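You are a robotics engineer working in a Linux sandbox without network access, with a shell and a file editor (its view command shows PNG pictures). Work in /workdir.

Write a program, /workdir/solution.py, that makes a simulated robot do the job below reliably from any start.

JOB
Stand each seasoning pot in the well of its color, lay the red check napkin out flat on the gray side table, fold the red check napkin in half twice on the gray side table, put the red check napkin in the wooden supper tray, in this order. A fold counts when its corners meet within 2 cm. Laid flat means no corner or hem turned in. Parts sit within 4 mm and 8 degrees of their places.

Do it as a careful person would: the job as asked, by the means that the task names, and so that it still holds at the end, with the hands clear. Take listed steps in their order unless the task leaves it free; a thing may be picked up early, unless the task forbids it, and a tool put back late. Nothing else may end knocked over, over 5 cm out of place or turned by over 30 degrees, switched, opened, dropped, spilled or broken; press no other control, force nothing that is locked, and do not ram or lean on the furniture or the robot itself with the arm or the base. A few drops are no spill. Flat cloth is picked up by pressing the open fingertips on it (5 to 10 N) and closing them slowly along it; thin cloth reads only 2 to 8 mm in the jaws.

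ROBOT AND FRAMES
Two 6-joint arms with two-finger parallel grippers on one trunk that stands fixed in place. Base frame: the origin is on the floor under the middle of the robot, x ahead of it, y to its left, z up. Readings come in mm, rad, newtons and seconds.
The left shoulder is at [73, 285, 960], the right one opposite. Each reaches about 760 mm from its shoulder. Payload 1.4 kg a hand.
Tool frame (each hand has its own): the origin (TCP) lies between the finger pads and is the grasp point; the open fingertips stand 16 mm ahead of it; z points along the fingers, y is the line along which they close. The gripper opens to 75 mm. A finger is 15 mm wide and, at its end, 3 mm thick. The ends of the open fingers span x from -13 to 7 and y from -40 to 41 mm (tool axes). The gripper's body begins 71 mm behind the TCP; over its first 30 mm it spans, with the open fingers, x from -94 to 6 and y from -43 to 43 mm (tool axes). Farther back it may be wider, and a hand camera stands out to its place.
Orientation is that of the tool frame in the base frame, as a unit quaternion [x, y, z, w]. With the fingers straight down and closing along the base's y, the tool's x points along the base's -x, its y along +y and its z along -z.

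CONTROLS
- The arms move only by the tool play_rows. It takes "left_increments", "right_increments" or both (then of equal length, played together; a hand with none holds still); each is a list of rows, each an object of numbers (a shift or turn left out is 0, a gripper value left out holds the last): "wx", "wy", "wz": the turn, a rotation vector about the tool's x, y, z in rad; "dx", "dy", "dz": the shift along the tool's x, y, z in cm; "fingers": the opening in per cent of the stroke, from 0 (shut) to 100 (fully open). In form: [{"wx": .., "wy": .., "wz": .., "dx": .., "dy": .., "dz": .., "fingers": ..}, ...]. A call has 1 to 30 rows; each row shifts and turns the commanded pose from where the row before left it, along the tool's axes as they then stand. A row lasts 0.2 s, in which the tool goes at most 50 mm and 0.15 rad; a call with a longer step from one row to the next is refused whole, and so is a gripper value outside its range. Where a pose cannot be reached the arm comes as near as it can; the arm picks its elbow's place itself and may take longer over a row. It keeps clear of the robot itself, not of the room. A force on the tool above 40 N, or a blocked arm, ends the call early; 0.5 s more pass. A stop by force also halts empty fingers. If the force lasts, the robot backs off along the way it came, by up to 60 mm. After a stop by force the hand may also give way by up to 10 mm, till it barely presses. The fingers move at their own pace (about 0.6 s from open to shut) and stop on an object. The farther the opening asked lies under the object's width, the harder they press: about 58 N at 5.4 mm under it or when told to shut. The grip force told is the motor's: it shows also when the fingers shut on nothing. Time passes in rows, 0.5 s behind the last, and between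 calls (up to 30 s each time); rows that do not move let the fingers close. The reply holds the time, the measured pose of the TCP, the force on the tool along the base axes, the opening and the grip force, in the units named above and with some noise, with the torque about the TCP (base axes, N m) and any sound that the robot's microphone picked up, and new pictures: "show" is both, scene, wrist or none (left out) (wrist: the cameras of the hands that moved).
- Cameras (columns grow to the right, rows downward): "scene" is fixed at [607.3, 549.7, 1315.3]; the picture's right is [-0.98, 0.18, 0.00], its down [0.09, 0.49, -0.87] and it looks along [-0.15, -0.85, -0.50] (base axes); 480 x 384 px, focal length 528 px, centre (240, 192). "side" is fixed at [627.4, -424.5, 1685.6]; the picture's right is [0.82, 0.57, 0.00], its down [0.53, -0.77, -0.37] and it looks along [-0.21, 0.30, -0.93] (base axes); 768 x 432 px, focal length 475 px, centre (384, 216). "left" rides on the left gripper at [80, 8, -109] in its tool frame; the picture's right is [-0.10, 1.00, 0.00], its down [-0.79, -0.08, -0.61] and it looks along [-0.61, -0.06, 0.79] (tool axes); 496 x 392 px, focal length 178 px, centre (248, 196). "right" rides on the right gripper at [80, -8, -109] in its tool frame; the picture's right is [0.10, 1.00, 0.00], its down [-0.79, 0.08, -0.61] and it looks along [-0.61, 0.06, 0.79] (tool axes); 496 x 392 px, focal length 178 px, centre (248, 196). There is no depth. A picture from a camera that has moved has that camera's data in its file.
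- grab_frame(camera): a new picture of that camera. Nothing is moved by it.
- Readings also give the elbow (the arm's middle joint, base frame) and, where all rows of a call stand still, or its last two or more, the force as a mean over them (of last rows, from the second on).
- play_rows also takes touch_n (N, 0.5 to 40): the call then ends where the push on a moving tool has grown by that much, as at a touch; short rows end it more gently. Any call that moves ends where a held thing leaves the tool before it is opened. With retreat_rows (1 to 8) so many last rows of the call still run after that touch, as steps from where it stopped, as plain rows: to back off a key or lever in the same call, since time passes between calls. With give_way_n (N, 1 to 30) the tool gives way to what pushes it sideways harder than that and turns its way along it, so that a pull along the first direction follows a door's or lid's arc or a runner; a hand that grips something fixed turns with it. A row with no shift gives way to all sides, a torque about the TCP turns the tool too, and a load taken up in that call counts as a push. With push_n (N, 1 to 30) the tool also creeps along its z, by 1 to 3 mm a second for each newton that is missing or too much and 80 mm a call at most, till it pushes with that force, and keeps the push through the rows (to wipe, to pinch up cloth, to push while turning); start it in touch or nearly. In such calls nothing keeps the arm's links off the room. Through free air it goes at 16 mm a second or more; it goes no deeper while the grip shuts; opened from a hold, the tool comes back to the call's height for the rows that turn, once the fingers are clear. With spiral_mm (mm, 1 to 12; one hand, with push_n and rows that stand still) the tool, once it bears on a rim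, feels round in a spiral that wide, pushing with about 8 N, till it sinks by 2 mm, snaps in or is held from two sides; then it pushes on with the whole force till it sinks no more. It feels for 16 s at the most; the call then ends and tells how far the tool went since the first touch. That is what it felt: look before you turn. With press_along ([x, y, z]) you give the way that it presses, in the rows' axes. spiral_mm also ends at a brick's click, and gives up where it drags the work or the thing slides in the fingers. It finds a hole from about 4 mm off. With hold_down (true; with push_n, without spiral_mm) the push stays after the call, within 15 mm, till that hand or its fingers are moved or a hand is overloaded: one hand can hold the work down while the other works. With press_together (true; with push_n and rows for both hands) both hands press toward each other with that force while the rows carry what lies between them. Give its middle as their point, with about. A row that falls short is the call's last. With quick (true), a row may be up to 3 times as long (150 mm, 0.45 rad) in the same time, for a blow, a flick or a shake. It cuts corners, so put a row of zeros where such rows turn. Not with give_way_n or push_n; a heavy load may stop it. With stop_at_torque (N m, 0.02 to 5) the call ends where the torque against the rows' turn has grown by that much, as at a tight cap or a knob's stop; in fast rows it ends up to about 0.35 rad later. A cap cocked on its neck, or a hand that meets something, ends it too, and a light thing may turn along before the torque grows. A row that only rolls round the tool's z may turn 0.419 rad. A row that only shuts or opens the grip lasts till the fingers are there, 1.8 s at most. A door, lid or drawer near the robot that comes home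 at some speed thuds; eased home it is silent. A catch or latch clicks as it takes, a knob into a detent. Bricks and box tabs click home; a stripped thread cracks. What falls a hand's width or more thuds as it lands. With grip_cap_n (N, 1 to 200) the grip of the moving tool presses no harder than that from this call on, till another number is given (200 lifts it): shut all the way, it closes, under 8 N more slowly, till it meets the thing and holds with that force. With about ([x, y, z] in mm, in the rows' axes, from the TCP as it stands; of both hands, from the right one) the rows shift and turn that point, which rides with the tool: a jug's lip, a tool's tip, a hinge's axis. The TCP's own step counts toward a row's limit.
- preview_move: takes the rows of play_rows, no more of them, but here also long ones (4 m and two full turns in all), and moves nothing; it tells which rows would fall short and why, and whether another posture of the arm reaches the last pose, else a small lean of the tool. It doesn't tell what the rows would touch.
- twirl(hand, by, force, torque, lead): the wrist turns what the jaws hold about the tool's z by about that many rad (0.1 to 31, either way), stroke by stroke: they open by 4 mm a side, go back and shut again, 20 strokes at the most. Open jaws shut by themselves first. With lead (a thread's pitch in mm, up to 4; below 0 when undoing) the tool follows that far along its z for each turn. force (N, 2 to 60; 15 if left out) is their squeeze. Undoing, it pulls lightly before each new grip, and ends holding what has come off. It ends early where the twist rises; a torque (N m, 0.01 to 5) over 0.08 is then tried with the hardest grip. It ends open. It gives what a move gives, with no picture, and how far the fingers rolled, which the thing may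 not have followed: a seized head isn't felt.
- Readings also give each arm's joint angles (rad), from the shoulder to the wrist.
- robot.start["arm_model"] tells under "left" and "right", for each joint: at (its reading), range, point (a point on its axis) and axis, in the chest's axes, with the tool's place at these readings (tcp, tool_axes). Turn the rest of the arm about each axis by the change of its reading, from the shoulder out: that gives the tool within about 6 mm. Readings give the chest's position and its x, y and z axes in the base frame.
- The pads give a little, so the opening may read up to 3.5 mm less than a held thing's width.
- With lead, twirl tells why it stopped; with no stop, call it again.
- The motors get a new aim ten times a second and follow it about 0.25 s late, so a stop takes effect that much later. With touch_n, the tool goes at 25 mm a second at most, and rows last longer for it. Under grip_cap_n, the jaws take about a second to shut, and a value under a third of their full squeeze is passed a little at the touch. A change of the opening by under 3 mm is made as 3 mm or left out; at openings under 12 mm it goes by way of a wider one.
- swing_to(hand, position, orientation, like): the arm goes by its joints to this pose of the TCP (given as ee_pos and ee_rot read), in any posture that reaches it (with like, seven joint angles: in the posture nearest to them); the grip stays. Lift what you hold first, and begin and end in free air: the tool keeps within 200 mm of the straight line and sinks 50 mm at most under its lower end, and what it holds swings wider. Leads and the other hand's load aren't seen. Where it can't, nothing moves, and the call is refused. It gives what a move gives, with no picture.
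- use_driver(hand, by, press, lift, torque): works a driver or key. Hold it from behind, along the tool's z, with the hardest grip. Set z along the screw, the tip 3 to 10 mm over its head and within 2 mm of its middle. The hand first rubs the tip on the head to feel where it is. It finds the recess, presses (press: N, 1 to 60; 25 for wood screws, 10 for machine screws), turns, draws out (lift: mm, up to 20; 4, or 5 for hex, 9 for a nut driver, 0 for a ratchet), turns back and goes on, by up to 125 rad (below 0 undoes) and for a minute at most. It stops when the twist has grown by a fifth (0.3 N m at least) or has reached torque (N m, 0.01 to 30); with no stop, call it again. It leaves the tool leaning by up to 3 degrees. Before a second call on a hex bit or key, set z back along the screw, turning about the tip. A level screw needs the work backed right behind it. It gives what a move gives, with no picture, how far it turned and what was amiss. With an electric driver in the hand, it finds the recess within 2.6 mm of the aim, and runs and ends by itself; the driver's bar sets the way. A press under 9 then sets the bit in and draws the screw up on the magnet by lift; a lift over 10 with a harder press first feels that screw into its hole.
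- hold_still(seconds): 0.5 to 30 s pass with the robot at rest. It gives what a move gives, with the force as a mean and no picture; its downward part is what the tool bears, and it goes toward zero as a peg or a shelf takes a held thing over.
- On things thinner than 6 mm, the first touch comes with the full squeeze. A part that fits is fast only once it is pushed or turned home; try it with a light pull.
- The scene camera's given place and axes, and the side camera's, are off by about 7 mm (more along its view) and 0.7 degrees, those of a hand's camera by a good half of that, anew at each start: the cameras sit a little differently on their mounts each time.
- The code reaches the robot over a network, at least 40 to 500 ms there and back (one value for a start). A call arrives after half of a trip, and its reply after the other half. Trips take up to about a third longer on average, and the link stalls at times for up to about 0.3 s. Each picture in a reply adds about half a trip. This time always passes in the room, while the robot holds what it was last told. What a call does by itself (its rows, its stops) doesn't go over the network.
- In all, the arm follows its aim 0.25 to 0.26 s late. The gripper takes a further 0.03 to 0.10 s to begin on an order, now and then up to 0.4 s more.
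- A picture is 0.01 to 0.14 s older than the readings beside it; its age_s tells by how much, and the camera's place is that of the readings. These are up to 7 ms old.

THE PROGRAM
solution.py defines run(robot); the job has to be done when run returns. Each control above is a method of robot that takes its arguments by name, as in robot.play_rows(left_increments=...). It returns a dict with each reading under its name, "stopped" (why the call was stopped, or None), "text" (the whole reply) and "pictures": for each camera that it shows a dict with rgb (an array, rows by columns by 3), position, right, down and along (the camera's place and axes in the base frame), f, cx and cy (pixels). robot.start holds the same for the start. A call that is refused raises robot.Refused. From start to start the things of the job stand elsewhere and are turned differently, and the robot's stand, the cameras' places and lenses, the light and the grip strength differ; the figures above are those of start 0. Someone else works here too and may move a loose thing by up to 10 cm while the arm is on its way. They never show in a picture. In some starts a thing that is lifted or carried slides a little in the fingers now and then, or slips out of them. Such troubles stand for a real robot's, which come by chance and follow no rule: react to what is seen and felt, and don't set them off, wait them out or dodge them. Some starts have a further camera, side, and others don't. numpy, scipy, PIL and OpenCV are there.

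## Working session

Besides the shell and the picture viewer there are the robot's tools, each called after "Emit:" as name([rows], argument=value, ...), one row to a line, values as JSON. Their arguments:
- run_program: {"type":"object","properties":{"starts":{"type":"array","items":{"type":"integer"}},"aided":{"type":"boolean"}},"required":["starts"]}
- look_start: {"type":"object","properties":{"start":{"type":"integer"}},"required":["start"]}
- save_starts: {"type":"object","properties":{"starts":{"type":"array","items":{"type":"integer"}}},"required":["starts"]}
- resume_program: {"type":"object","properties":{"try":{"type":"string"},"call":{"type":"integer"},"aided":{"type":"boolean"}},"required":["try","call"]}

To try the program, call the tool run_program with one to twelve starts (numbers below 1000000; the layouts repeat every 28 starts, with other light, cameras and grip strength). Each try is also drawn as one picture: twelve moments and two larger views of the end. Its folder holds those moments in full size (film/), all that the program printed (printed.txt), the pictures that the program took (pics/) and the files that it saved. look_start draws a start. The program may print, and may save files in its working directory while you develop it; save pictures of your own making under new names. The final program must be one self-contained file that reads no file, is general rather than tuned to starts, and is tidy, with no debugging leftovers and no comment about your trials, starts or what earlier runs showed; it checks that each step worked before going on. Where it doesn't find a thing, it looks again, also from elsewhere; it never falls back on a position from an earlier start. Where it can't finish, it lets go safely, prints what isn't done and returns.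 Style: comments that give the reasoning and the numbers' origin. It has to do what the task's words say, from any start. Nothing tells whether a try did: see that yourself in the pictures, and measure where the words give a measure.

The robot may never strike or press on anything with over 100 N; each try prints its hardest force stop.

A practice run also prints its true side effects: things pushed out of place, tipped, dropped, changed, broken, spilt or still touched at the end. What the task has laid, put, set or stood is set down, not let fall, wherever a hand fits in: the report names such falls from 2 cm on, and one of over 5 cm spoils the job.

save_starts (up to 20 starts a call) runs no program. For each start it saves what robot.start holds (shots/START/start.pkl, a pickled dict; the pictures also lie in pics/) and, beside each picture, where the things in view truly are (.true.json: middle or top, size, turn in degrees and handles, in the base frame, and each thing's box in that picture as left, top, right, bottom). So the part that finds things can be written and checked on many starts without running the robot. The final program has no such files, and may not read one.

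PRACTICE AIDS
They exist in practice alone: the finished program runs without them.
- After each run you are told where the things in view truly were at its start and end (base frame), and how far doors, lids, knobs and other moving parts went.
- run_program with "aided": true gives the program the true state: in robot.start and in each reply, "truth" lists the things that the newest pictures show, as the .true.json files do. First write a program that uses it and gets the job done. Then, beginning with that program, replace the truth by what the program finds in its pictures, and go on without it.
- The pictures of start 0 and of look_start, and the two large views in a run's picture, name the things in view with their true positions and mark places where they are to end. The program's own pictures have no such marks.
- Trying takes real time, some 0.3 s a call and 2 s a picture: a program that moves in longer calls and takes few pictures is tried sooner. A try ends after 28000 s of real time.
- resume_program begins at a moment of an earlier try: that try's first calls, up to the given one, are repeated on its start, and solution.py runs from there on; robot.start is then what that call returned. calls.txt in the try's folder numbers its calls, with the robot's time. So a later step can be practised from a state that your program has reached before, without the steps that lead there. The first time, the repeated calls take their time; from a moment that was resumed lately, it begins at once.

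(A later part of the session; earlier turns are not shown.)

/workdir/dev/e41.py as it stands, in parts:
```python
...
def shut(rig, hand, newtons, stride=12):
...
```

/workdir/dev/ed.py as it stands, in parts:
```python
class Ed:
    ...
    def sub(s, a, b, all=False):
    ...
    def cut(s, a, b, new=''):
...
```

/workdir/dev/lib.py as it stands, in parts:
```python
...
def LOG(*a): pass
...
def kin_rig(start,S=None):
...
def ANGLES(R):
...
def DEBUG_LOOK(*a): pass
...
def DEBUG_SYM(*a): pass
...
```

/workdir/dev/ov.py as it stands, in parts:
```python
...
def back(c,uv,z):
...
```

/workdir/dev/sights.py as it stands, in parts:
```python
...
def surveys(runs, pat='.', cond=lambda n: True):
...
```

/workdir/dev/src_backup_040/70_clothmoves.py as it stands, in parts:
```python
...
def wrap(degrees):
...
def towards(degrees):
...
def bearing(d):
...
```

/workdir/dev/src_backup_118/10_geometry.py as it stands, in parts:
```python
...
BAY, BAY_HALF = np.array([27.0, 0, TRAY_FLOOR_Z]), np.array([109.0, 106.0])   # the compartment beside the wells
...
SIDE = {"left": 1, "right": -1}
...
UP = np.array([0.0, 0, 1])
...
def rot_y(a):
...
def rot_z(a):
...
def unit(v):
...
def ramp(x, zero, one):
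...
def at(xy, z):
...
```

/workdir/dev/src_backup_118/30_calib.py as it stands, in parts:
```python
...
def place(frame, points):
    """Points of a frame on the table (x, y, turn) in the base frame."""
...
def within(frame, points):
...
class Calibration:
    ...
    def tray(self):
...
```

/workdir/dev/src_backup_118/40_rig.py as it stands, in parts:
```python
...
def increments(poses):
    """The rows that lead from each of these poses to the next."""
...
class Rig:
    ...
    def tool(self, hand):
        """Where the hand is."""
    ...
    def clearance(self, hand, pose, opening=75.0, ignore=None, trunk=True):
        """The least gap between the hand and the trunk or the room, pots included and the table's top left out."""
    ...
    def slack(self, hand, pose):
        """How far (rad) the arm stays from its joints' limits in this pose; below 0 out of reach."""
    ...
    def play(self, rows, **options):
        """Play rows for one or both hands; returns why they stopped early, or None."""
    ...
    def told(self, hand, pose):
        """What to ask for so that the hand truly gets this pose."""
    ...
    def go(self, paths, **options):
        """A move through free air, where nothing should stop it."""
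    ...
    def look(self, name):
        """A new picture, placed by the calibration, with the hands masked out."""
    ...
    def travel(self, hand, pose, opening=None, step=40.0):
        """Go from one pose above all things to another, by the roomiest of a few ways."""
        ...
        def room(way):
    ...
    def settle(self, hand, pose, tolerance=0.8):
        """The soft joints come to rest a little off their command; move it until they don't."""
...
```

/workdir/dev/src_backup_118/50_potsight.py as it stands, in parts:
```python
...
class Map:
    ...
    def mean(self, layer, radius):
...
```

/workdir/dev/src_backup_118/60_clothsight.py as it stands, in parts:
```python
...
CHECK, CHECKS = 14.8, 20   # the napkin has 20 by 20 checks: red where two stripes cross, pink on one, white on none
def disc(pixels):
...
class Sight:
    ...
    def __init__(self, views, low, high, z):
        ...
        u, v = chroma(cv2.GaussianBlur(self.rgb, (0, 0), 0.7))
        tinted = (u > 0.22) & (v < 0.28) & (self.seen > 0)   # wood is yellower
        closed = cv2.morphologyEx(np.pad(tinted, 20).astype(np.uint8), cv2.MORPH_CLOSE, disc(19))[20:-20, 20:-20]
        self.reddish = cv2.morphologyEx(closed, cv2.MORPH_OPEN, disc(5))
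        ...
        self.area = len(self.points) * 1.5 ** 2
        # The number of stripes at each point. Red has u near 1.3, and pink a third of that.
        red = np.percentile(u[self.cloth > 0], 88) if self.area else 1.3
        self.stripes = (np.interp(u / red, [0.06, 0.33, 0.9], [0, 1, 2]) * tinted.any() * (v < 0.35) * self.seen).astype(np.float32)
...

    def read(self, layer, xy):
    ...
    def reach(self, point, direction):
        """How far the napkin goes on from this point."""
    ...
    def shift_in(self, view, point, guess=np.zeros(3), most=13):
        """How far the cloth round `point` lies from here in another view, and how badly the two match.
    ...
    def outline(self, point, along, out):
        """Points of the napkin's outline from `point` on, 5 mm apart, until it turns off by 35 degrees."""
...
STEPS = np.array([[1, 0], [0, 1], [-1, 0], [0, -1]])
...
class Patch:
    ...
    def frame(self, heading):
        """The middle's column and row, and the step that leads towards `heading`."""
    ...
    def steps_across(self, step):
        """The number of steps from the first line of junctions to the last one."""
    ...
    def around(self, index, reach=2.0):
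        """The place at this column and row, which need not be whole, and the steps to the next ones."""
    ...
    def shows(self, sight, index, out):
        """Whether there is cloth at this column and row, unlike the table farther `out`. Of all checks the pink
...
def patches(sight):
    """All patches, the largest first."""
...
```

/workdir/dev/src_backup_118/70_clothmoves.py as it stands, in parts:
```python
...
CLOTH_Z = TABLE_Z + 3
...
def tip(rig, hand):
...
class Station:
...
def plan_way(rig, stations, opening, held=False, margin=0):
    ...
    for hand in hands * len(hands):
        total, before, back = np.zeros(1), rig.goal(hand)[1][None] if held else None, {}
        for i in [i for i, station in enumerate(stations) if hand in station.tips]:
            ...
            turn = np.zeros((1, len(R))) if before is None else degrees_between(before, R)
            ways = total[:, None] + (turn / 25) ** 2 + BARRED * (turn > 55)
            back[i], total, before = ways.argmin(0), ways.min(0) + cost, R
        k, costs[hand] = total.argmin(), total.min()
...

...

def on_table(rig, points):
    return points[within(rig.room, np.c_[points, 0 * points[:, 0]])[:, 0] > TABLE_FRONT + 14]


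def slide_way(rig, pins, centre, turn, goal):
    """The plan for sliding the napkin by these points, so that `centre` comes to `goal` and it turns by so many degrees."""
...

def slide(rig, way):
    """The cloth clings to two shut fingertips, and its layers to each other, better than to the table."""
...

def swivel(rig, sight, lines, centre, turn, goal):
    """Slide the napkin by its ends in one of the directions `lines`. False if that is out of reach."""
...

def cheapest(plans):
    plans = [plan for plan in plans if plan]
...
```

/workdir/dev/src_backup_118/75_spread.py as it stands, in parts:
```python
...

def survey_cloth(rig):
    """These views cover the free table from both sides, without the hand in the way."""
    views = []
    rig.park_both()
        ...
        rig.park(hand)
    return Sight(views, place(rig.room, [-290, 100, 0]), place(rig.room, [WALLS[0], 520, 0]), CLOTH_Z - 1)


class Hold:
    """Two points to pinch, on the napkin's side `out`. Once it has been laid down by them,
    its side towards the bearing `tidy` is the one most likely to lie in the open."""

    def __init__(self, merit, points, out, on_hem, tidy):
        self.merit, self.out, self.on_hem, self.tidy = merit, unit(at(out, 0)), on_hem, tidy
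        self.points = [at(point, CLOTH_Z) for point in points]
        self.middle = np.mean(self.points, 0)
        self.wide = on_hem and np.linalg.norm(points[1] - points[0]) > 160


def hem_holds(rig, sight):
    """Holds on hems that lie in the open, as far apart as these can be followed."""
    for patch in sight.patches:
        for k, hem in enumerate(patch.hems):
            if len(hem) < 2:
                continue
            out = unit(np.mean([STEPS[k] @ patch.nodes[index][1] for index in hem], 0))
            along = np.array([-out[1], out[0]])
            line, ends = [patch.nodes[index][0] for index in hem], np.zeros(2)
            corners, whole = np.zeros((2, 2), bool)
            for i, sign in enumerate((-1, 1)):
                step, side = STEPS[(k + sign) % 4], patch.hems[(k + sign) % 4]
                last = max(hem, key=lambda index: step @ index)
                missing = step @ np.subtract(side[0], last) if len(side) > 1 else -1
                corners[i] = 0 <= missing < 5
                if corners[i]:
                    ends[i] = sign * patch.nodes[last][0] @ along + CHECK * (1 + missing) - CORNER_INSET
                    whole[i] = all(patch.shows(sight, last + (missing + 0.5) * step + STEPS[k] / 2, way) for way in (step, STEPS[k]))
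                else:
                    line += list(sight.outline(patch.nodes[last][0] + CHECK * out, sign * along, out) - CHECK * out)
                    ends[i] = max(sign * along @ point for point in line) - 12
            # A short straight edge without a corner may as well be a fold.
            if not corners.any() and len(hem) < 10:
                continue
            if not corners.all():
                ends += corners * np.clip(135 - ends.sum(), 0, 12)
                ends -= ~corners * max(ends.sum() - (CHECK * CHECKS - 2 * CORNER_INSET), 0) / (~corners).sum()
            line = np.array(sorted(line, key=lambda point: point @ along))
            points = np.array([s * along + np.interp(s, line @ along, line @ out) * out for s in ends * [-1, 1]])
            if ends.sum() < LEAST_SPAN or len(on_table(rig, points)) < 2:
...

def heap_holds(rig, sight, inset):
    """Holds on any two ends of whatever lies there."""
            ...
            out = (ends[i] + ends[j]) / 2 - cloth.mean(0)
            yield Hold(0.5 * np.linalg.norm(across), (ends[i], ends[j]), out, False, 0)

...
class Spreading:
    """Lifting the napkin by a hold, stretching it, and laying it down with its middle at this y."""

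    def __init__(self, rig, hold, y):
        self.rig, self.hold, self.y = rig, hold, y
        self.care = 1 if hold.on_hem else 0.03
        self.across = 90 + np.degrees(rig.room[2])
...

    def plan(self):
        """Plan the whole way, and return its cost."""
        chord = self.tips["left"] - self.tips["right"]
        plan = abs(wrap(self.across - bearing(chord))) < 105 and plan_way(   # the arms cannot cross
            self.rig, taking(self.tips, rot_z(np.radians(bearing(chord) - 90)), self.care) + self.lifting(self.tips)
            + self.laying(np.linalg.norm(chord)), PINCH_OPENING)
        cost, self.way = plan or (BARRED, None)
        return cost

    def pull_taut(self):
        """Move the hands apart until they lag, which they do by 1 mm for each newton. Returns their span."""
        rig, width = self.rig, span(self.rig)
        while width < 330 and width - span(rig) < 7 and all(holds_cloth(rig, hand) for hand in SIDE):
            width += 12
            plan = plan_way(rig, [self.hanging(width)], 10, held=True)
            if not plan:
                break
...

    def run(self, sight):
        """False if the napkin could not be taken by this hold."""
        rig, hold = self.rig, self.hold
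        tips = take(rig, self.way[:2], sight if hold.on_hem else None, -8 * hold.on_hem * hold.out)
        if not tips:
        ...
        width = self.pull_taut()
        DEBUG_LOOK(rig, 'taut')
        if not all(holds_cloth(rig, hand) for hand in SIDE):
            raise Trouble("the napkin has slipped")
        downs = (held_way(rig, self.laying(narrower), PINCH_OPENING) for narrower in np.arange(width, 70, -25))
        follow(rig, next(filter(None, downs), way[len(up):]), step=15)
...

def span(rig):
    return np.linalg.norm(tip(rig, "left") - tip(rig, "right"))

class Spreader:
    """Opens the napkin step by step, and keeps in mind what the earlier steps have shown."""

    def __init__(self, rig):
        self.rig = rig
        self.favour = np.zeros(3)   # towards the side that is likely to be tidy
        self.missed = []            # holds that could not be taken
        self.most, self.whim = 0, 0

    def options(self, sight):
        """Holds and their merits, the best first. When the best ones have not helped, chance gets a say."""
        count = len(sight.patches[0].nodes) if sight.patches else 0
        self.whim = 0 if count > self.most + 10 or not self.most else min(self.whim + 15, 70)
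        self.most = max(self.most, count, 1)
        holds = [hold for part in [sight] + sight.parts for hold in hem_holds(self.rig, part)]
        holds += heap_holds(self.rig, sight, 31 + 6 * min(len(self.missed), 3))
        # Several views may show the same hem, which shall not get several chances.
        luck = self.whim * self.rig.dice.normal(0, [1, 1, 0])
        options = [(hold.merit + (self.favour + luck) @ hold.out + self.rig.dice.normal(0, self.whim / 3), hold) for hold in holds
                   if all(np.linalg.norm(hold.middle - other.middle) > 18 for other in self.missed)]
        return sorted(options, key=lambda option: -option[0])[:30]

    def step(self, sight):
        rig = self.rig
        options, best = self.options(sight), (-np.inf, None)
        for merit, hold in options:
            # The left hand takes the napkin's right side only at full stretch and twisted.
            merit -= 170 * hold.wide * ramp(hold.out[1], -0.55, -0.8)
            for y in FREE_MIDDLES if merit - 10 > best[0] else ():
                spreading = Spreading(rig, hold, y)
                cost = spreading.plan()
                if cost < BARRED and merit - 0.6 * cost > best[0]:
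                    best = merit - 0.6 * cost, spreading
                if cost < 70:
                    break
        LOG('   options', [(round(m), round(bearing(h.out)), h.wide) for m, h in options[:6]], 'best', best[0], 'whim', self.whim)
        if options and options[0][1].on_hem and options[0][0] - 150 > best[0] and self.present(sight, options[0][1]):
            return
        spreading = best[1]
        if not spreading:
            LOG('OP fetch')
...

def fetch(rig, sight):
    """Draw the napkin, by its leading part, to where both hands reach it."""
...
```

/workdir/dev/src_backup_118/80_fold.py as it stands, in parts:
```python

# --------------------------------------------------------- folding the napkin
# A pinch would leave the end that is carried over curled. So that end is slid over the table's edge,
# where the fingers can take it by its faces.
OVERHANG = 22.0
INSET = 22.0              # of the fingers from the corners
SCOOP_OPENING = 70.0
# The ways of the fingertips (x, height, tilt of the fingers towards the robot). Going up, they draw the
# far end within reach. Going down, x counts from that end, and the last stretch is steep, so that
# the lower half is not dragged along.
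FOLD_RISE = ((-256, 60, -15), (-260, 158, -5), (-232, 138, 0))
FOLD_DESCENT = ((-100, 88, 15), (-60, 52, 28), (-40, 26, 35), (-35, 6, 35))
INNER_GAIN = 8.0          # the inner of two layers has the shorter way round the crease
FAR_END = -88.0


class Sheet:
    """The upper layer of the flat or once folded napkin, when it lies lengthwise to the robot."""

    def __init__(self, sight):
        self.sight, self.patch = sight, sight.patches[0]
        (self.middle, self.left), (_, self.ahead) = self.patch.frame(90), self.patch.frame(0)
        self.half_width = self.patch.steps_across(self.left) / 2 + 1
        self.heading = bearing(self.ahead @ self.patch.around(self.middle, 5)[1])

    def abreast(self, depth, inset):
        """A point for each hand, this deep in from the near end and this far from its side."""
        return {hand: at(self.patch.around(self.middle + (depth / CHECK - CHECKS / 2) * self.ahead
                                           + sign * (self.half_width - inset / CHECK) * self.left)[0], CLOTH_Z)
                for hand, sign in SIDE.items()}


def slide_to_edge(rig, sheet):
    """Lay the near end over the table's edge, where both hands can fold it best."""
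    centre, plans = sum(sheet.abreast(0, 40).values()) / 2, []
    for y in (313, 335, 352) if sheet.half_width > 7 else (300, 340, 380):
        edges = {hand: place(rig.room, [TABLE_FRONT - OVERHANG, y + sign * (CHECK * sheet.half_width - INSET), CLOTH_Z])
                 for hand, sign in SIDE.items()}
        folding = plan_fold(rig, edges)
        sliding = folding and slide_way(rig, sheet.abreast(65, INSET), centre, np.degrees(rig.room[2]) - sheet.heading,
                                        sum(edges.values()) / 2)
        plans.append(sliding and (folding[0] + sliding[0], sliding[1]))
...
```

```bash
cd /workdir; cat > dev/p119.py <<'E'
from ed import Ed
# --- planner: a hand keeps its side of the cloth
e=Ed('70_clothmoves.py')
e.sub('''            ways = total[:, None] + (turn / 25) ** 2 + BARRED * (turn > 55)
            back[i], total, before = ways.argmin(0), ways.min(0) + cost, R''',
'''            # A hand that is turned by half a turn looks as good as before, but it has wrung the cloth.
            facing = R[:, :, 1] @ stations[i].frame[:, 1] > 0
            wrung = before is not None and facing != (faced if back else before[:, :, 1] @ stations[i].frame[:, 1] > 0)[:, None]
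            ways = total[:, None] + (turn / 25) ** 2 + BARRED * (turn > 55) + 500 * stations[i].care * wrung
            back[i], total, before, faced = ways.argmin(0), ways.min(0) + cost, R, facing''')
e.sub("total, before, back = np.zeros(1), rig.goal(hand)[1][None] if held else None, {}","total, before, faced, back = np.zeros(1), rig.goal(hand)[1][None] if held else None, None, {}")
e.cut('def slide_way(', 'def slide(', '''def slide_way(rig, pins, centre, turn, goal, opening=10):
    """The plan for sliding the napkin by these points, so that `centre` comes to `goal` and it turns by so many degrees."""
    line, stations = bearing(pins["left"] - pins["right"]) if len(pins) > 1 else -turn / 2 + 90, []
    for s in np.linspace(0, 1, 3 + int(abs(turn) / 20)):
        tips = {hand: centre + s * (goal - centre) + rot_z(np.radians(s * turn)) @ (p - centre) for hand, p in pins.items()}
        stray = max([0] + [TABLE_FRONT + 20 - within(rig.room, p)[0] for p in tips.values() if s])
        stations.append(Station({hand: p + stray * ahead(rig) for hand, p in tips.items()}, rot_z(np.radians(line + s * turn)), 0.5))
    return plan_way(rig, stations, opening)


''')
e.sub('def on_table(', '''def ahead(rig):
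    return rot_z(rig.room[2])[:, 0]


def on_table(''')
e.cut('def swivel(', 'def cheapest(')
e.sub('''    line, stations = bearing(pins["left"] - pins["right"]) if len(pins) > 1 else -turn / 2 + 90, []''','''    line, stations = bearing(pins["left"] - pins["right"]), []''')
e.sub('turn, goal, opening=10):','turn, goal):').sub('return plan_way(rig, stations, opening)\n\n\ndef slide(','return plan_way(rig, stations, 10)\n\n\ndef slide(')

open('/workdir/src/72_scoop.py','w').write('''

# ------------------------------------------------- taking a hem by its faces
# A pinch leaves a ridge and a curled corner. But a hem that has been slid over the table's edge
# can be taken by its faces, and stays as smooth as it was.
OVERHANG = 26.0
INSET = 22.0              # of the fingers from the corners
SCOOP_OPENING = 70.0


def abreast(rig, points, tilt, care):
    """A station for a hem that runs along the table's edge, with the fingers tilted towards the robot."""
    return Station(points, rot_z(rig.room[2]) @ rot_y(np.radians(tilt)) @ rot_z(np.pi / 2), care)


def carrying(rig, origins, way):
    """Stations along a way of (x, height, tilt), which counts from each hand's origin on the table."""
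    return [abreast(rig, {hand: at(p, CLOTH_Z + z) + x * ahead(rig) for hand, p in origins.items()}, tilt, 2 + 4 * ramp(z, 60, 20))
            for x, z, tilt in way]


def on_line(rig, points, x):
    return {hand: place(rig.room, [x, within(rig.room, p)[1], CLOTH_Z]) for hand, p in points.items()}


def scoop_point(rig, edge, tilt, x, z, opening):
    """The point between the fingertips when the outer one is at this x and z from the cloth's edge."""
    t = np.radians(-tilt)
    return edge + rot_z(rig.room[2]) @ [x + opening / 2 * np.cos(t), 0, z + opening / 2 * np.sin(t)]


class Scooping:
    """Taking the end of a `piece` of napkin with both hands, or first sliding it to where that can be done.
    The piece tells its points by `abreast`, the stations that follow by `onward`, and goes on by `carry`."""

    def __init__(self, rig, piece):
        self.rig, self.piece, self.edges = rig, piece, piece.abreast(0)
        self.sliding = self.scooping = None

    def plan_scoop(self, edges):
        """The cost, the fingers' tilt, how far they push the end back before they shut, and their orientations.
        Where the table is close to the trunk, the wrists have room for little tilt only."""
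        rig = self.rig
        for tilt, push in ((-28, 0), (-21, 0), (-21, 10), (-15, 12), (-12, 20)):
            ends = [abreast(rig, {hand: scoop_point(rig, p, tilt, x, z, opening) for hand, p in edges.items()}, tilt, 3000)
                    for x, z, opening in ((3, -15, SCOOP_OPENING), (17 + push, 3, 0))]
            plan = plan_way(rig, ends + self.piece.onward(rig, edges, push), 40)
            if plan and plan[0] < 400:
                return plan[0] + 3 * (tilt + 28 + push), tilt, push, {hand: R for hand, (_, R) in plan[1][0].items()}
        return None

    def pins(self):
        """Points behind the edges by which the napkin can be slid."""
        sight, chord = self.piece.sight, unit(self.edges["left"] - self.edges["right"])
        inner, pins = cv2.erode(sight.cloth, disc(13)), {}
        for hand, sign in SIDE.items():
            points = [self.piece.abreast(depth)[hand] - sign * more * chord for depth in (60, 80, 45) for more in (0, 15, 30)]
            pins[hand] = next((p for p in points if sight.read(inner, p[None])[0] > 0.5 and len(on_table(self.rig, p[None, :2]))), None)
        return pins

    def plan(self):
        """Plan the next step, and return its cost."""
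        rig, edges = self.rig, self.edges
        if all(-7 < TABLE_FRONT - OVERHANG - within(rig.room, p)[0] < 11 for p in edges.values()):
            self.scooping = self.plan_scoop(edges)
            if self.scooping:
                return self.scooping[0] / 3
        chord, pins, best = edges["left"] - edges["right"], self.pins(), BARRED
        width, turn = np.linalg.norm(chord), wrap(bearing(ahead(rig)) + 90 - bearing(chord))
        if abs(turn) > 115 or any(pin is None for pin in pins.values()):
            return BARRED
        for y in (313, 335, 352) if width > 180 else (300, 340, 380):
            goals = {hand: place(rig.room, [TABLE_FRONT - OVERHANG, y + sign * width / 2, CLOTH_Z]) for hand, sign in SIDE.items()}
            sliding = slide_way(rig, pins, sum(edges.values()) / 2, turn, sum(goals.values()) / 2)
            scooping = sliding and self.plan_scoop(goals)
            if scooping and sliding[0] + scooping[0] < best:
                best, self.sliding = sliding[0] + scooping[0], sliding[1]
        return best / 3 + 80 + 0.6 * abs(turn) if self.sliding else BARRED

    def scoop(self):
        """Pass the outer fingers under the overhanging end, lift it on them and shut. True if both hands hold it."""
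        rig, (_, tilt, push, turns) = self.rig, self.scooping
        edges, error = dict(self.edges), dict.fromkeys(SIDE, 0)
        low = -min(17, SCOOP_OPENING * np.sin(np.radians(-tilt)) - 1)
        first = -5 + low * np.tan(np.radians(tilt))
        last = first + 17 + push

        def pose(hand, x, z, opening=SCOOP_OPENING):
            if z < 4:
                x = min(x, TABLE_FRONT - 9 - within(rig.room, edges[hand])[0])
            return tip_pose(scoop_point(rig, edges[hand], tilt, x, z, opening) + error[hand], turns[hand])

        for hand in SIDE:
            rig.travel(hand, pose(hand, first - 4, 50), opening=SCOOP_OPENING)
            shift, misfit = self.piece.sight.shift_in(rig.look(hand), edges[hand] + 45 * ahead(rig))
            LOG('   close', hand, shift[:2], round(misfit, 2))
            # The slanting view misjudges the shift along the edge.
            edges[hand] = edges[hand] + (misfit < 0.25) * (shift @ ahead(rig)) * ahead(rig)
            rig.go({hand: [pose(hand, first - 7, 8), pose(hand, first - 3, low)]}, step=10)
            rig.settle(hand, pose(hand, first, low), 1.2)
            error[hand] = rig.goal(hand)[0] - pose(hand, first, low)[0]
        DEBUG_SYM(rig, 'low')
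        rig.move({hand: [pose(hand, first + 10, low), pose(hand, first + 13, 3), pose(hand, last, 5)] for hand in SIDE}, step=5)
        DEBUG_SYM(rig, 'up')
        if any(np.linalg.norm(rig.goal(hand)[0] - error[hand] - rig.tool(hand)[0]) > 8 for hand in SIDE):
            LOG('OP caught')
            return False   # a finger has caught on the table's edge
        for opening in (45, 25, 10, 0):
            rig.move({hand: [pose(hand, last, 5, opening)] for hand in SIDE}, step=5, opening=opening)
        work_fingers(rig, SIDE, 0, 5)
        DEBUG_SYM(rig, 'shut')
        return all(holds_cloth(rig, hand) for hand in SIDE)

    def run(self):
        """False if the end could not be taken."""
        rig = self.rig
        LOG('OP', 'scoop' + type(self.piece).__name__ if self.scooping else 'slide', [within(rig.room, p)[:2].round().tolist() for p in self.edges.values()], self.scooping and (round(self.scooping[0]), self.scooping[1:3], [ANGLES(R) for R in self.scooping[3].values()]))
        if not self.scooping:
            return slide(rig, self.sliding)
        way = self.scoop() and held_way(rig, self.piece.onward(rig, {hand: tip(rig, hand) for hand in SIDE}, self.scooping[2]), 20)
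        if not way:
            LOG('OP undo')
            let_go(rig, SIDE, max(30, rig.opening("left")))
            return False
        self.piece.carry(rig, way)
        let_go(rig, SIDE, 14)
        return True
''')

e=Ed('75_spread.py')
e.sub('place(rig.room, [-290, 100, 0])','place(rig.room, [-310, 100, 0])')
e.sub('''

def survey_cloth''','''# The same for a hem that is held by its faces, with the fingers' tilt.
FLIPPING = ((-256, 60, -15), (-262, 180, -5), (-266, 297, 0), (-264, 215, 0), (-228, 140, 5), (-170, 80, 15), (-100, 42, 25),
            (-35, 20, 30), (10, 12, 30), (30, 6, 30))


def survey_cloth''')
e.cut('class Hold:','def heap_holds','''class Hold:
    """Two points to pinch, on the napkin's side `out`."""

    def __init__(self, merit, points, out, on_hem):
        self.merit, self.out, self.on_hem = merit, unit(at(out, 0)), on_hem
        self.points = [at(point, CLOTH_Z) for point in points]
        self.middle = np.mean(self.points, 0)
        self.wide = on_hem and np.linalg.norm(points[1] - points[0]) > 160


class Hem:
    """A piece of hem that lies in the open on the napkin's side `out`, as far as it can be followed. For both of
    its ends, `corners` tells whether a corner belongs there, `whole` whether that shows, and `ends` how far along it lies."""

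    def __init__(self, sight, patch, k):
        junctions = patch.hems[k]
        self.sight, self.out = sight, unit(np.mean([STEPS[k] @ patch.nodes[index][1] for index in junctions], 0))
        self.along = np.array([-self.out[1], self.out[0]])
        line = [patch.nodes[index][0] for index in junctions]
        (self.ends, self.hidden), (self.corners, self.whole) = np.zeros((2, 2)), np.zeros((2, 2), bool)
        for i, sign in enumerate((-1, 1)):
            step, side = STEPS[(k + sign) % 4], patch.hems[(k + sign) % 4]
            last = max(junctions, key=lambda index: step @ index)
            missing = step @ np.subtract(side[0], last) if len(side) > 1 else -1
            self.corners[i] = 0 <= missing < 5
            if self.corners[i]:
                self.ends[i] = sign * patch.nodes[last][0] @ self.along + CHECK * (1 + missing)
                self.whole[i] = all(patch.shows(sight, last + (missing + 0.5) * step + STEPS[k] / 2, way) for way in (step, STEPS[k]))
                self.hidden[i] = CHECK * missing * (not self.whole[i])
            else:
                line += list(sight.outline(patch.nodes[last][0] + CHECK * self.out, sign * self.along, self.out) - CHECK * self.out)
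                self.ends[i] = max(sign * self.along @ point for point in line)
        self.line = np.array(sorted(line, key=lambda point: point @ self.along))
        self.complete = self.corners.all() and patch.steps_across(STEPS[k - 1]) == CHECKS - 2
        self.merit = (60 + 7 * len(junctions) + self.spans(CORNER_INSET).sum() + 29 * (self.corners + 0.7 * self.whole).sum()
                      + self.complete * (40 + 40 * self.whole.sum()))
        if len(patch.hems[k - 2]) > 7 and patch.steps_across(STEPS[k]) < CHECKS - 2:
            self.merit -= 70   # this hem or the opposite one is a fold
        # A short straight edge without a corner may as well be a fold.
        self.sure = self.corners.any() or len(junctions) >= 10

    def spans(self, inset):
        """How far along the hem the hands go, if they keep `inset` from its corners."""
        spans = self.ends - np.where(self.corners, inset, 12)
        if not self.corners.all():
            spans -= ~self.corners * max(spans.sum() - (CHECK * CHECKS - 2 * np.mean(inset)), 0) / (~self.corners).sum()
        return spans

    def points(self, spans, depth):
        return np.array([s * self.along + (np.interp(s, self.line @ self.along, self.line @ self.out) + CHECK - depth) * self.out
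                         for s in spans * [-1, 1]])

    def hold(self):
        spans = self.spans(CORNER_INSET)
        spans += self.corners * np.clip(135 - spans.sum(), 0, 12)
        return Hold(self.merit, self.points(spans, CHECK), self.out, True)

    def abreast(self, depth):
        """A point for each hand, this deep in from the hem, when that faces the robot."""
        return dict(zip(SIDE, (at(point, CLOTH_Z) for point in self.points(self.spans(INSET + self.hidden), depth))))

    def onward(self, rig, points, push):
        return carrying(rig, on_line(rig, points, push), FLIPPING[:4]) + carrying(rig, on_line(rig, points, 0), FLIPPING[4:])

    def carry(self, rig, way):
        """Lift the napkin until it hangs before the table, and lay it down the other way up."""
        follow(rig, way[:3], step=20)
        DEBUG_LOOK(rig, 'taut')
        follow(rig, way[3:], step=15)
        DEBUG_LOOK(rig, 'low')


def hems(sight):
    """The hems in all views together and in each of them."""
    found = [Hem(part, patch, k) for part in [sight] + sight.parts for patch in part.patches for k in range(4) if len(patch.hems[k]) > 1]
    return [hem for hem in found if hem.sure]


''')
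e.sub('(ends[i], ends[j]), out, False, 0)','(ends[i], ends[j]), out, False)')
e.sub('''    def __init__(self, rig, hold, y):
        self.rig, self.hold, self.y = rig, hold, y
''','''    def __init__(self, rig, hold, sight):
        self.rig, self.hold, self.sight, self.y, self.way = rig, hold, sight, None, None
''')
e.sub('and laying it down with its middle at this y.','and laying it down with its middle at `y`.')
e.cut('    def plan(self):','    def pull_taut','''    def plan(self):
        """Plan the whole way, and return its cost."""
        chord, plans = self.tips["left"] - self.tips["right"], [(BARRED, None, None)]
        if (abs(wrap(self.across - bearing(chord))) > 105 or np.linalg.norm(chord) < LEAST_SPAN   # the arms cannot cross
                or len(on_table(self.rig, np.array(self.hold.points)[:, :2])) < 2):
            return BARRED
        for self.y in FREE_MIDDLES:
            plan = plan_way(self.rig, taking(self.tips, rot_z(np.radians(bearing(chord) - 90)), self.care) + self.lifting(self.tips)
                            + self.laying(np.linalg.norm(chord)), PINCH_OPENING)
            plans += [(*plan, self.y)] if plan else []
            if plan and plan[0] < 70:
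                break
        cost, self.way, self.y = min(plans, key=lambda plan: plan[0])
        return cost

''')
e.sub('''    def run(self, sight):
        """False if the napkin could not be taken by this hold."""
        rig, hold = self.rig, self.hold
        tips = take(rig, self.way[:2], sight if''','''    def run(self):
        """False if the napkin could not be taken by this hold."""
        rig, hold = self.rig, self.hold
        LOG('OP', 'wide' if hold.wide else 'hem' if hold.on_hem else 'heap', round(bearing(hold.out)), round(hold.merit), self.y, [within(rig.room, p)[:2].round().tolist() for p in hold.points])
        tips = take(rig, self.way[:2], self.sight if''')
e.sub('''        DEBUG_LOOK(rig, 'taut')
        if not all(''','''        DEBUG_LOOK(rig, 'taut')
        shake(rig)
        DEBUG_LOOK(rig, 'shaken')
        if not all(''')
e.sub('def span(rig):','''def shake(rig):
    """Layers that cling to each other come apart when they are whipped to and fro."""
    swings = [40 * ahead(rig) - 20 * UP, -40 * ahead(rig)] * 4 + [np.zeros(3)]
    paths = {hand: [(rig.goal(hand)[0] + swing, rig.goal(hand)[1]) for swing in swings] for hand in SIDE}
    if all(rig.slack(hand, pose) > 0.03 for hand in SIDE for pose in paths[hand]):
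        rig.play({hand: increments([rig.command[hand]] + [rig.told(hand, pose) for pose in paths[hand]]) + [{}] * 4 for hand in SIDE}, quick=True)
    else: LOG('   no shake')


def span(rig):''')
e.cut('class Spreader:','def fetch(','''class Spreader:
    """Opens the napkin step by step, and keeps in mind what the earlier steps have shown."""

    def __init__(self, rig):
        self.rig = rig
        self.missed = []            # the middles of holds that could not be taken
        self.most, self.whim, self.slides = 0, 0, 0

    def options(self, sight):
        """Merit, middle and move for the best holds, the best first. When those have not helped, chance gets a say."""
        rig, count = self.rig, len(sight.patches[0].nodes) if sight.patches else 0
        if not self.slides:
            self.whim = 0 if count > self.most + 10 or not self.most else min(self.whim + 15, 70)
        self.most = max(self.most, count, 1)
        moves = [(hold.merit, hold, Spreading(rig, hold, sight)) for hold in heap_holds(rig, sight, 31 + 6 * min(len(self.missed), 3))]
        for hem in hems(sight):
            hold = hem.hold()
            # Hands take the napkin's sides only at full stretch and twisted.
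            moves.append((hem.merit - 100 * ramp(hem.out[0], 0.5, 0.1), hold, Spreading(rig, hold, sight)))
            if hem.spans(INSET + hem.hidden).sum() > 110 and hem.out[0] < 0.45 and self.slides < 3:
                moves.append((hem.merit + 20 + 70 * hem.complete, hold, Scooping(rig, hem)))
        # Several views may show the same hem, which shall not get several chances.
        luck = (not self.slides) * self.whim * rig.dice.normal(0, [1, 1, 0])
        options = [(merit + luck @ hold.out + rig.dice.normal(0, self.whim / 5), hold.middle, move) for merit, hold, move in moves
                   if all(np.linalg.norm(hold.middle - other) > 18 for other in self.missed)]
        return sorted(options, key=lambda option: -option[0])[:30]

    def step(self, sight):
        options, best = self.options(sight), (-np.inf, None, None)
        for merit, middle, move in options:
            cost = move.plan() if merit - 10 > best[0] else BARRED
            if cost < BARRED and merit - 0.6 * cost > best[0]:
                best = merit - 0.6 * cost, middle, move
        _, middle, move = best
        LOG('   options', [(round(m), type(h).__name__[:2], round(bearing(h.piece.out if type(h) is Scooping else h.hold.out))) for m, _, h in options[:7]], 'best', round(max(best[0], -999)), 'whim', self.whim)
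        self.slides = self.slides + 1 if isinstance(move, Scooping) and not move.scooping else 0
        if not move:
            LOG('OP fetch')
            self.missed = []
            fetch(self.rig, sight)
        elif move.run():
            self.missed = []
        else:
            LOG('OP miss')
            self.missed.append(middle)


''')

e=Ed('60_clothsight.py')
e.sub('''        tinted = (u > 0.22) & (v < 0.28) & (self.seen > 0)   # wood is yellower
''','''        # Red has u near 1.3, and pink a third of that; both less in a glaring light. Wood is yellower.
        tinted = (u > 0.22) & (v < 0.28) & (self.seen > 0)
        red = np.percentile(u[tinted], 80) if tinted.any() else 1.3
        tinted = (u > np.clip(0.19 * red, 0.13, 0.22)) & (v < 0.28) & (self.seen > 0)
''')
e.sub("        # The number of stripes at each point. Red has u near 1.3, and pink a third of that.\n","        # The number of stripes at each point.\n")

open('/workdir/src/80_fold.py','w').write('''

# --------------------------------------------------------- folding the napkin
# The ways of the fingertips (x, height, tilt of the fingers towards the robot). Going up, they draw the
# far end within reach. Going down, x counts from that end, and the last stretch is steep, so that
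# the lower half is not dragged along.
FOLD_RISE = ((-256, 60, -15), (-260, 158, -5), (-232, 138, 0))
FOLD_DESCENT = ((-100, 88, 15), (-60, 52, 28), (-40, 26, 35), (-35, 6, 35))
FAR_END = -88.0
# In the second fold the inner layer has the shorter way round the crease, and gains 11 mm on the outer one.
# The first fold leaves that layer half of this behind, which is to its right.
FOLD_AIMS = {1: (2.0, -5.0), 2: (-3.0, 0.0)}
STRIP_MIDDLE = (-112, 340)


class Sheet:
    """The upper layer of the flat or once folded napkin, when it lies lengthwise to the robot."""

    def __init__(self, sight):
        self.sight, self.patch = sight, sight.patches[0]
        (self.middle, self.left), (_, self.ahead) = self.patch.frame(90), self.patch.frame(0)
        self.half_width = self.patch.steps_across(self.left) / 2 + 1

    def abreast(self, depth):
        """A point for each hand, this deep in from the near end."""
        return {hand: at(self.patch.around(self.middle + (depth / CHECK - CHECKS / 2) * self.ahead
                                           + sign * (self.half_width - INSET / CHECK) * self.left)[0], CLOTH_Z)
                for hand, sign in SIDE.items()}

    def onward(self, rig, points, push):
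        return carrying(rig, on_line(rig, points, push), FOLD_RISE) + carrying(rig, on_line(rig, points, FAR_END), FOLD_DESCENT)

    def far_end(self, rig):
        """Where each hand has to go to meet the far end. Each looks for itself, which cancels most of its errors."""
        ends, tips = self.abreast(CHECK * CHECKS), on_line(rig, {hand: tip(rig, hand) for hand in SIDE}, FAR_END)
        for hand in SIDE:
            shift, misfit = self.sight.shift_in(rig.look(hand), ends[hand], tips[hand] - ends[hand], 28)
            LOG('   far', hand, within(rig.room, ends[hand] + shift), misfit)
            ends[hand] = ends[hand] + shift if misfit < 0.2 else tips[hand]
        # The hands keep their distance.
        aside = np.mean([within(rig.room, ends[hand])[1] - within(rig.room, tips[hand])[1] for hand in SIDE])
        aim = at(FOLD_AIMS[1 if self.half_width > 7 else 2], 0)
        return {hand: place(rig.room, aim + [within(rig.room, ends[hand])[0], within(rig.room, tips[hand])[1] + aside, CLOTH_Z])
                for hand in SIDE}

    def carry(self, rig, way):
        """Carry the near end over to the far one."""
        follow(rig, way[:len(FOLD_RISE)], step=12)
        DEBUG_SYM(rig, 'apex')
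        way = held_way(rig, carrying(rig, self.far_end(rig), FOLD_DESCENT), 20) or way[len(FOLD_RISE):]
        follow(rig, way[:-1], step=10)
        DEBUG_SYM(rig, 'over')
        errors = {hand: way[-2][hand][0] - rig.tool(hand)[0] for hand in SIDE}
        LOG('   errors', errors, [ANGLES(R) for p, R in way[-1].values()])
        follow(rig, [{hand: (p + errors[hand], R) for hand, (p, R) in way[-1].items()}], step=6)
        DEBUG_SYM(rig, 'down')


def fold(rig, sight):
    """One step towards the next fold. False if it cannot be made."""
    scooping = Scooping(rig, Sheet(sight))
    return scooping.plan() < BARRED and scooping.run()


def swivel(rig, sight, lines, margin, turn, goal):
    """Slide the napkin by its ends in one of the directions `lines`. False if that is out of reach."""
    inner = on_table(rig, sight.xy[cv2.erode(sight.cloth, disc(int(margin * 4 / 3)), borderValue=0) > 0])
    pairs = [{hand: at(inner[(SIDE[hand] * inner @ towards(line)[:2]).argmax()], CLOTH_Z) for hand in SIDE}
             for line in lines if len(inner)]
    way = cheapest(slide_way(rig, pins, at(sight.points.mean(0), CLOTH_Z), turn, place(rig.room, at(goal, CLOTH_Z))) for pins in pairs)
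    return way and slide(rig, way)


def turn_strip(rig, sight):
    """Bring the once folded napkin's length in line with the table's depth, by its leading corners."""
    patch = sight.patches[0]
    middle, left = patch.frame(90)
    lengthwise = left if patch.steps_across(left) > 13 else -patch.frame(0)[1]
    line = bearing(lengthwise @ patch.around(middle, 5)[1]) % 360
    LOG('OP turn', round(line))
    return swivel(rig, sight, [line + 45, line + 25], 34, 180 + np.degrees(rig.room[2]) - line, STRIP_MIDDLE)


def turn_square(rig, sight, heading, turn, goal):
    """Turn the folded napkin under the open fingertips of one hand."""
    hand, centre, goal = "right", at(sight.points.mean(0), CLOTH_Z + 6), place(rig.room, at(goal, CLOTH_Z + 6))
    ways = [[tip_pose(centre + s * (goal - centre), aim(first + s * turn, lean)) for s in np.linspace(0, 1, 10)]
            for first in range(-150, 60, 10) for lean in (3, 10, 18)]
    way = max(ways, key=lambda way: min(min(rig.slack(hand, pose), rig.clearance(hand, pose) / 60, 0.4) for pose in way) + way[0][1][2, 2] * -1)
    LOG('OP spin', heading, turn, ANGLES(way[0][1]), min(rig.slack(hand, pose) for pose in way))
    rig.travel(hand, (way[0][0] + 70 * UP, way[0][1]), opening=72)
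    touch(rig, hand, centre, way[0][1], 72, 5)
    sunk = way[0][0][2] - rig.tool(hand)[0][2] + 5
    rig.move({hand: [(way[0][0] + 12 * UP, way[0][1])]}, step=10)
    follow(rig, [{hand: (p - sunk * UP, R)} for p, R in way], step=9)
    withdraw(rig, [hand])
    return True


def crease_side(sight, heading):
    """The direction of the folded napkin's side that faces about towards `heading`."""
    middle, step = sight.patches[0].frame(heading)
    return unit(at(step @ sight.patches[0].around(middle, 3)[1], 0))


def to_tray(rig, sight, out, bite=35.0):
    """Take the folded napkin by the middle of its last crease, which faces `out`, and draw it over the rim into the tray.
    It stays low, so that its layers keep their hold on each other."""
    hand, opening, centre = "right", bite + 10, at(sight.points.mean(0), CLOTH_Z + 1)
    start = centre + (sight.reach(centre, out) - bite + opening / 2) * out
    (x, y, _), first = within(rig.cal.tray, start), bearing(out) - np.degrees(rig.cal.tray[2])
    # Each step has x, y, height, the way that the crease faces and the fingers' tilt.
    steps = [(x + 10, y - 10, 12, first, 12), (BAY[0] - 15, 230, 12, -45, 25), (BAY[0] + 8, 195, 15, -70, 25)]
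    steps += [(BAY[0] + more, y, z, -90, tilt) for more, y, z, tilt in
              ((8, 160, 22, 25), (5, 128, 34, 25), (0, 70, 34, 25), (0, 0, 26, 25), (0, -50, 18, 18), (0, -66, 12, 18))]
    stations = [Station({hand: place(rig.cal.tray, [x, y, CLOTH_Z + z])},
                        rot_z(np.radians(heading) + rig.cal.tray[2]) @ rot_y(np.radians(tilt)) @ rot_z(np.pi / 2), 5)
                for x, y, z, heading, tilt in steps]
    plan = plan_way(rig, [Station({hand: start}, rot_z(np.radians(bearing(out) + 90)), 100, {hand: 50 * UP})] + stations, opening)
    LOG('OP tray', x, y, first, plan and (round(plan[0]), [ANGLES(p[hand][1]) for p in plan[1]]))
    if not plan:
        return False
    R = plan[1][0][hand][1]
    rig.travel(hand, tip_pose(start + 70 * UP, R), opening=opening)
    touch(rig, hand, start, R, opening, 6)
    work_fingers(rig, [hand], 0, 8, 6)
    LOG('   w', rig.opening(hand))
    DEBUG_SYM(rig, 'pinched')
    if holds_cloth(rig, hand):
        follow(rig, plan[1][1:], step=12)
    DEBUG_SYM(rig, 'in')
    let_go(rig, [hand], 24)
    return True
''')
E
cd dev; python3 p119.py; cat > t59.py <<'E'
from sights import *
import lib,time
lib.LOG=print
for w in sys.argv[1:]:
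  r,op=w.split(':')
  for tag,S,nn in list(surveys([r],op+'$'))[:1]:
    rig=kin_rig(int(r.split('start')[1]),S); print('==',tag,nn['lies_open'],rig.room[:2].round()); t=time.time()
    lib.LOG=lambda *a: print(*a) if a[0].startswith(('OP','   opt')) else 0
    try: Spreader(rig).step(S)
    except Trouble as e: print('TROUBLE',e)
    print(round(time.time()-t,1))
E
sed -i 's/\[-290, 100, 0\]/[-310, 100, 0]/' sights.py
python3 t59.py 118_start121:op9 118_start120:op2 118_start117:op9 118_start122:op9 118_start119:op2 118_start118:op3 118_start112:op6 118_start123:op9 118_start114:op4 118_start116:op3 118_start115:op10 118_start112:op1
```

```text
== 118_121 op9 0.91 [ 529. -484.]
   options [(683, 'Sc', 91), (606, 'Sc', 90), (596, 'Sc', -179), (596, 'Sc', -179), (493, 'Sp', 91), (434, 'Sc', 91), (416, 'Sp', 90)] best 570 whim 0
OP slide [[24.0, 466.0], [-230.0, 460.0]] None
10.2
== 118_120 op2 0.94 [ 582. -381.]
   options [(688, 'Sc', -179), (688, 'Sc', -180), (603, 'Sc', -90), (596, 'Sc', -90), (574, 'Sc', 88), (520, 'Sc', -90), (501, 'Sp', -2)] best 622 whim 0
OP slide [[-226.0, 448.0], [-226.0, 196.0]] None
3.8
== 118_117 op9 0.94 [ 530. -383.]
   options [(679, 'Sc', 178), (679, 'Sc', 178), (661, 'Sc', 90), (612, 'Sc', 87), (489, 'Sp', 178), (489, 'Sp', 178), (471, 'Sp', 90)] best 618 whim 0
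OP slide [[-226.0, 406.0], [-236.0, 162.0]] None
10.2
== 118_122 op9 0.94 [ 533. -434.]
   options [(681, 'Sc', -95), (678, 'Sc', 178), (678, 'Sc', 178), (664, 'Sc', -95), (658, 'Sc', 88), (595, 'Sc', -95), (550, 'Sp', 0)] best 617 whim 0
OP slide [[-223.0, 439.0], [-227.0, 196.0]] None
11.0
== 118_119 op2 0.87 [ 532. -434.]
   options [(687, 'Sc', 174), (678, 'Sc', 174), (516, 'Sc', 78), (497, 'Sp', 174), (488, 'Sp', 174), (392, 'Sc', 80), (377, 'Sc', 79)] best 625 whim 0
OP slide [[-233.0, 444.0], [-257.0, 194.0]] None
3.7
== 118_118 op3 0.72 [ 484. -335.]
   options [(475, 'Sc', 180), (473, 'Sc', 180), (385, 'Sc', 81), (361, 'Sc', -176), (355, 'Sp', 180), (353, 'Sp', 180), (329, 'Sc', 167)] best 398 whim 0
OP slide [[-226.0, 427.0], [-227.0, 190.0]] None
14.3
== 118_112 op6 0.72 [ 583. -384.]
   options [(454, 'Sc', -177), (434, 'Sc', -177), (334, 'Sp', -177), (314, 'Sp', -177), (308, 'Sc', 93), (285, 'Sp', 3), (255, 'Sp', 4)] best 392 whim 0
OP slide [[-248.0, 436.0], [-236.0, 214.0]] None
4.3
== 118_123 op9 0.69 [ 534. -380.]
   options [(682, 'Sc', -173), (681, 'Sc', -173), (492, 'Sp', -173), (491, 'Sp', -173), (406, 'Sc', -170), (360, 'Sc', 92), (351, 'Sc', 90)] best 621 whim 0
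OP slide [[-236.0, 391.0], [-218.0, 145.0]] None
4.0
== 118_114 op4 0.58 [ 533. -383.]
   options [(428, 'Sc', 148), (421, 'Sc', 146), (416, 'Sc', 145), (401, 'Sc', 148), (363, 'Sc', -113), (362, 'Sc', -112), (308, 'Sp', 148)] best 357 whim 0
OP slide [[-102.0, 452.0], [-210.0, 279.0]] None
6.0
== 118_116 op3 0.59 [ 582. -382.]
   options [(340, 'Sc', 85), (307, 'Sc', 174), (304, 'Sc', 85), (302, 'Sc', 174), (302, 'Sc', 174), (302, 'Sc', 85), (290, 'Sc', 85)] best 242 whim 0
OP slide [[-198.0, 479.0], [-211.0, 332.0]] None
15.2
== 118_115 op10 0.97 [ 533. -333.]
   options [(694, 'Sc', 91), (687, 'Sc', -178), (687, 'Sc', -178), (684, 'Sc', -88), (597, 'Sp', 2), (597, 'Sp', 2), (570, 'Sp', 0)] best 628 whim 0
OP slide [[-273.0, 478.0], [-266.0, 226.0]] None
8.6
== 118_112 op1 0.23 [ 583. -384.]
   options [(324, 'Sc', 164), (319, 'Sc', 164), (319, 'Sc', 164), (246, 'Sp', -15), (246, 'Sp', -15), (204, 'Sp', 164), (199, 'Sp', 164)] best 262 whim 0
OP slide [[-197.0, 419.0], [-201.0, 213.0]] None
5.9
```

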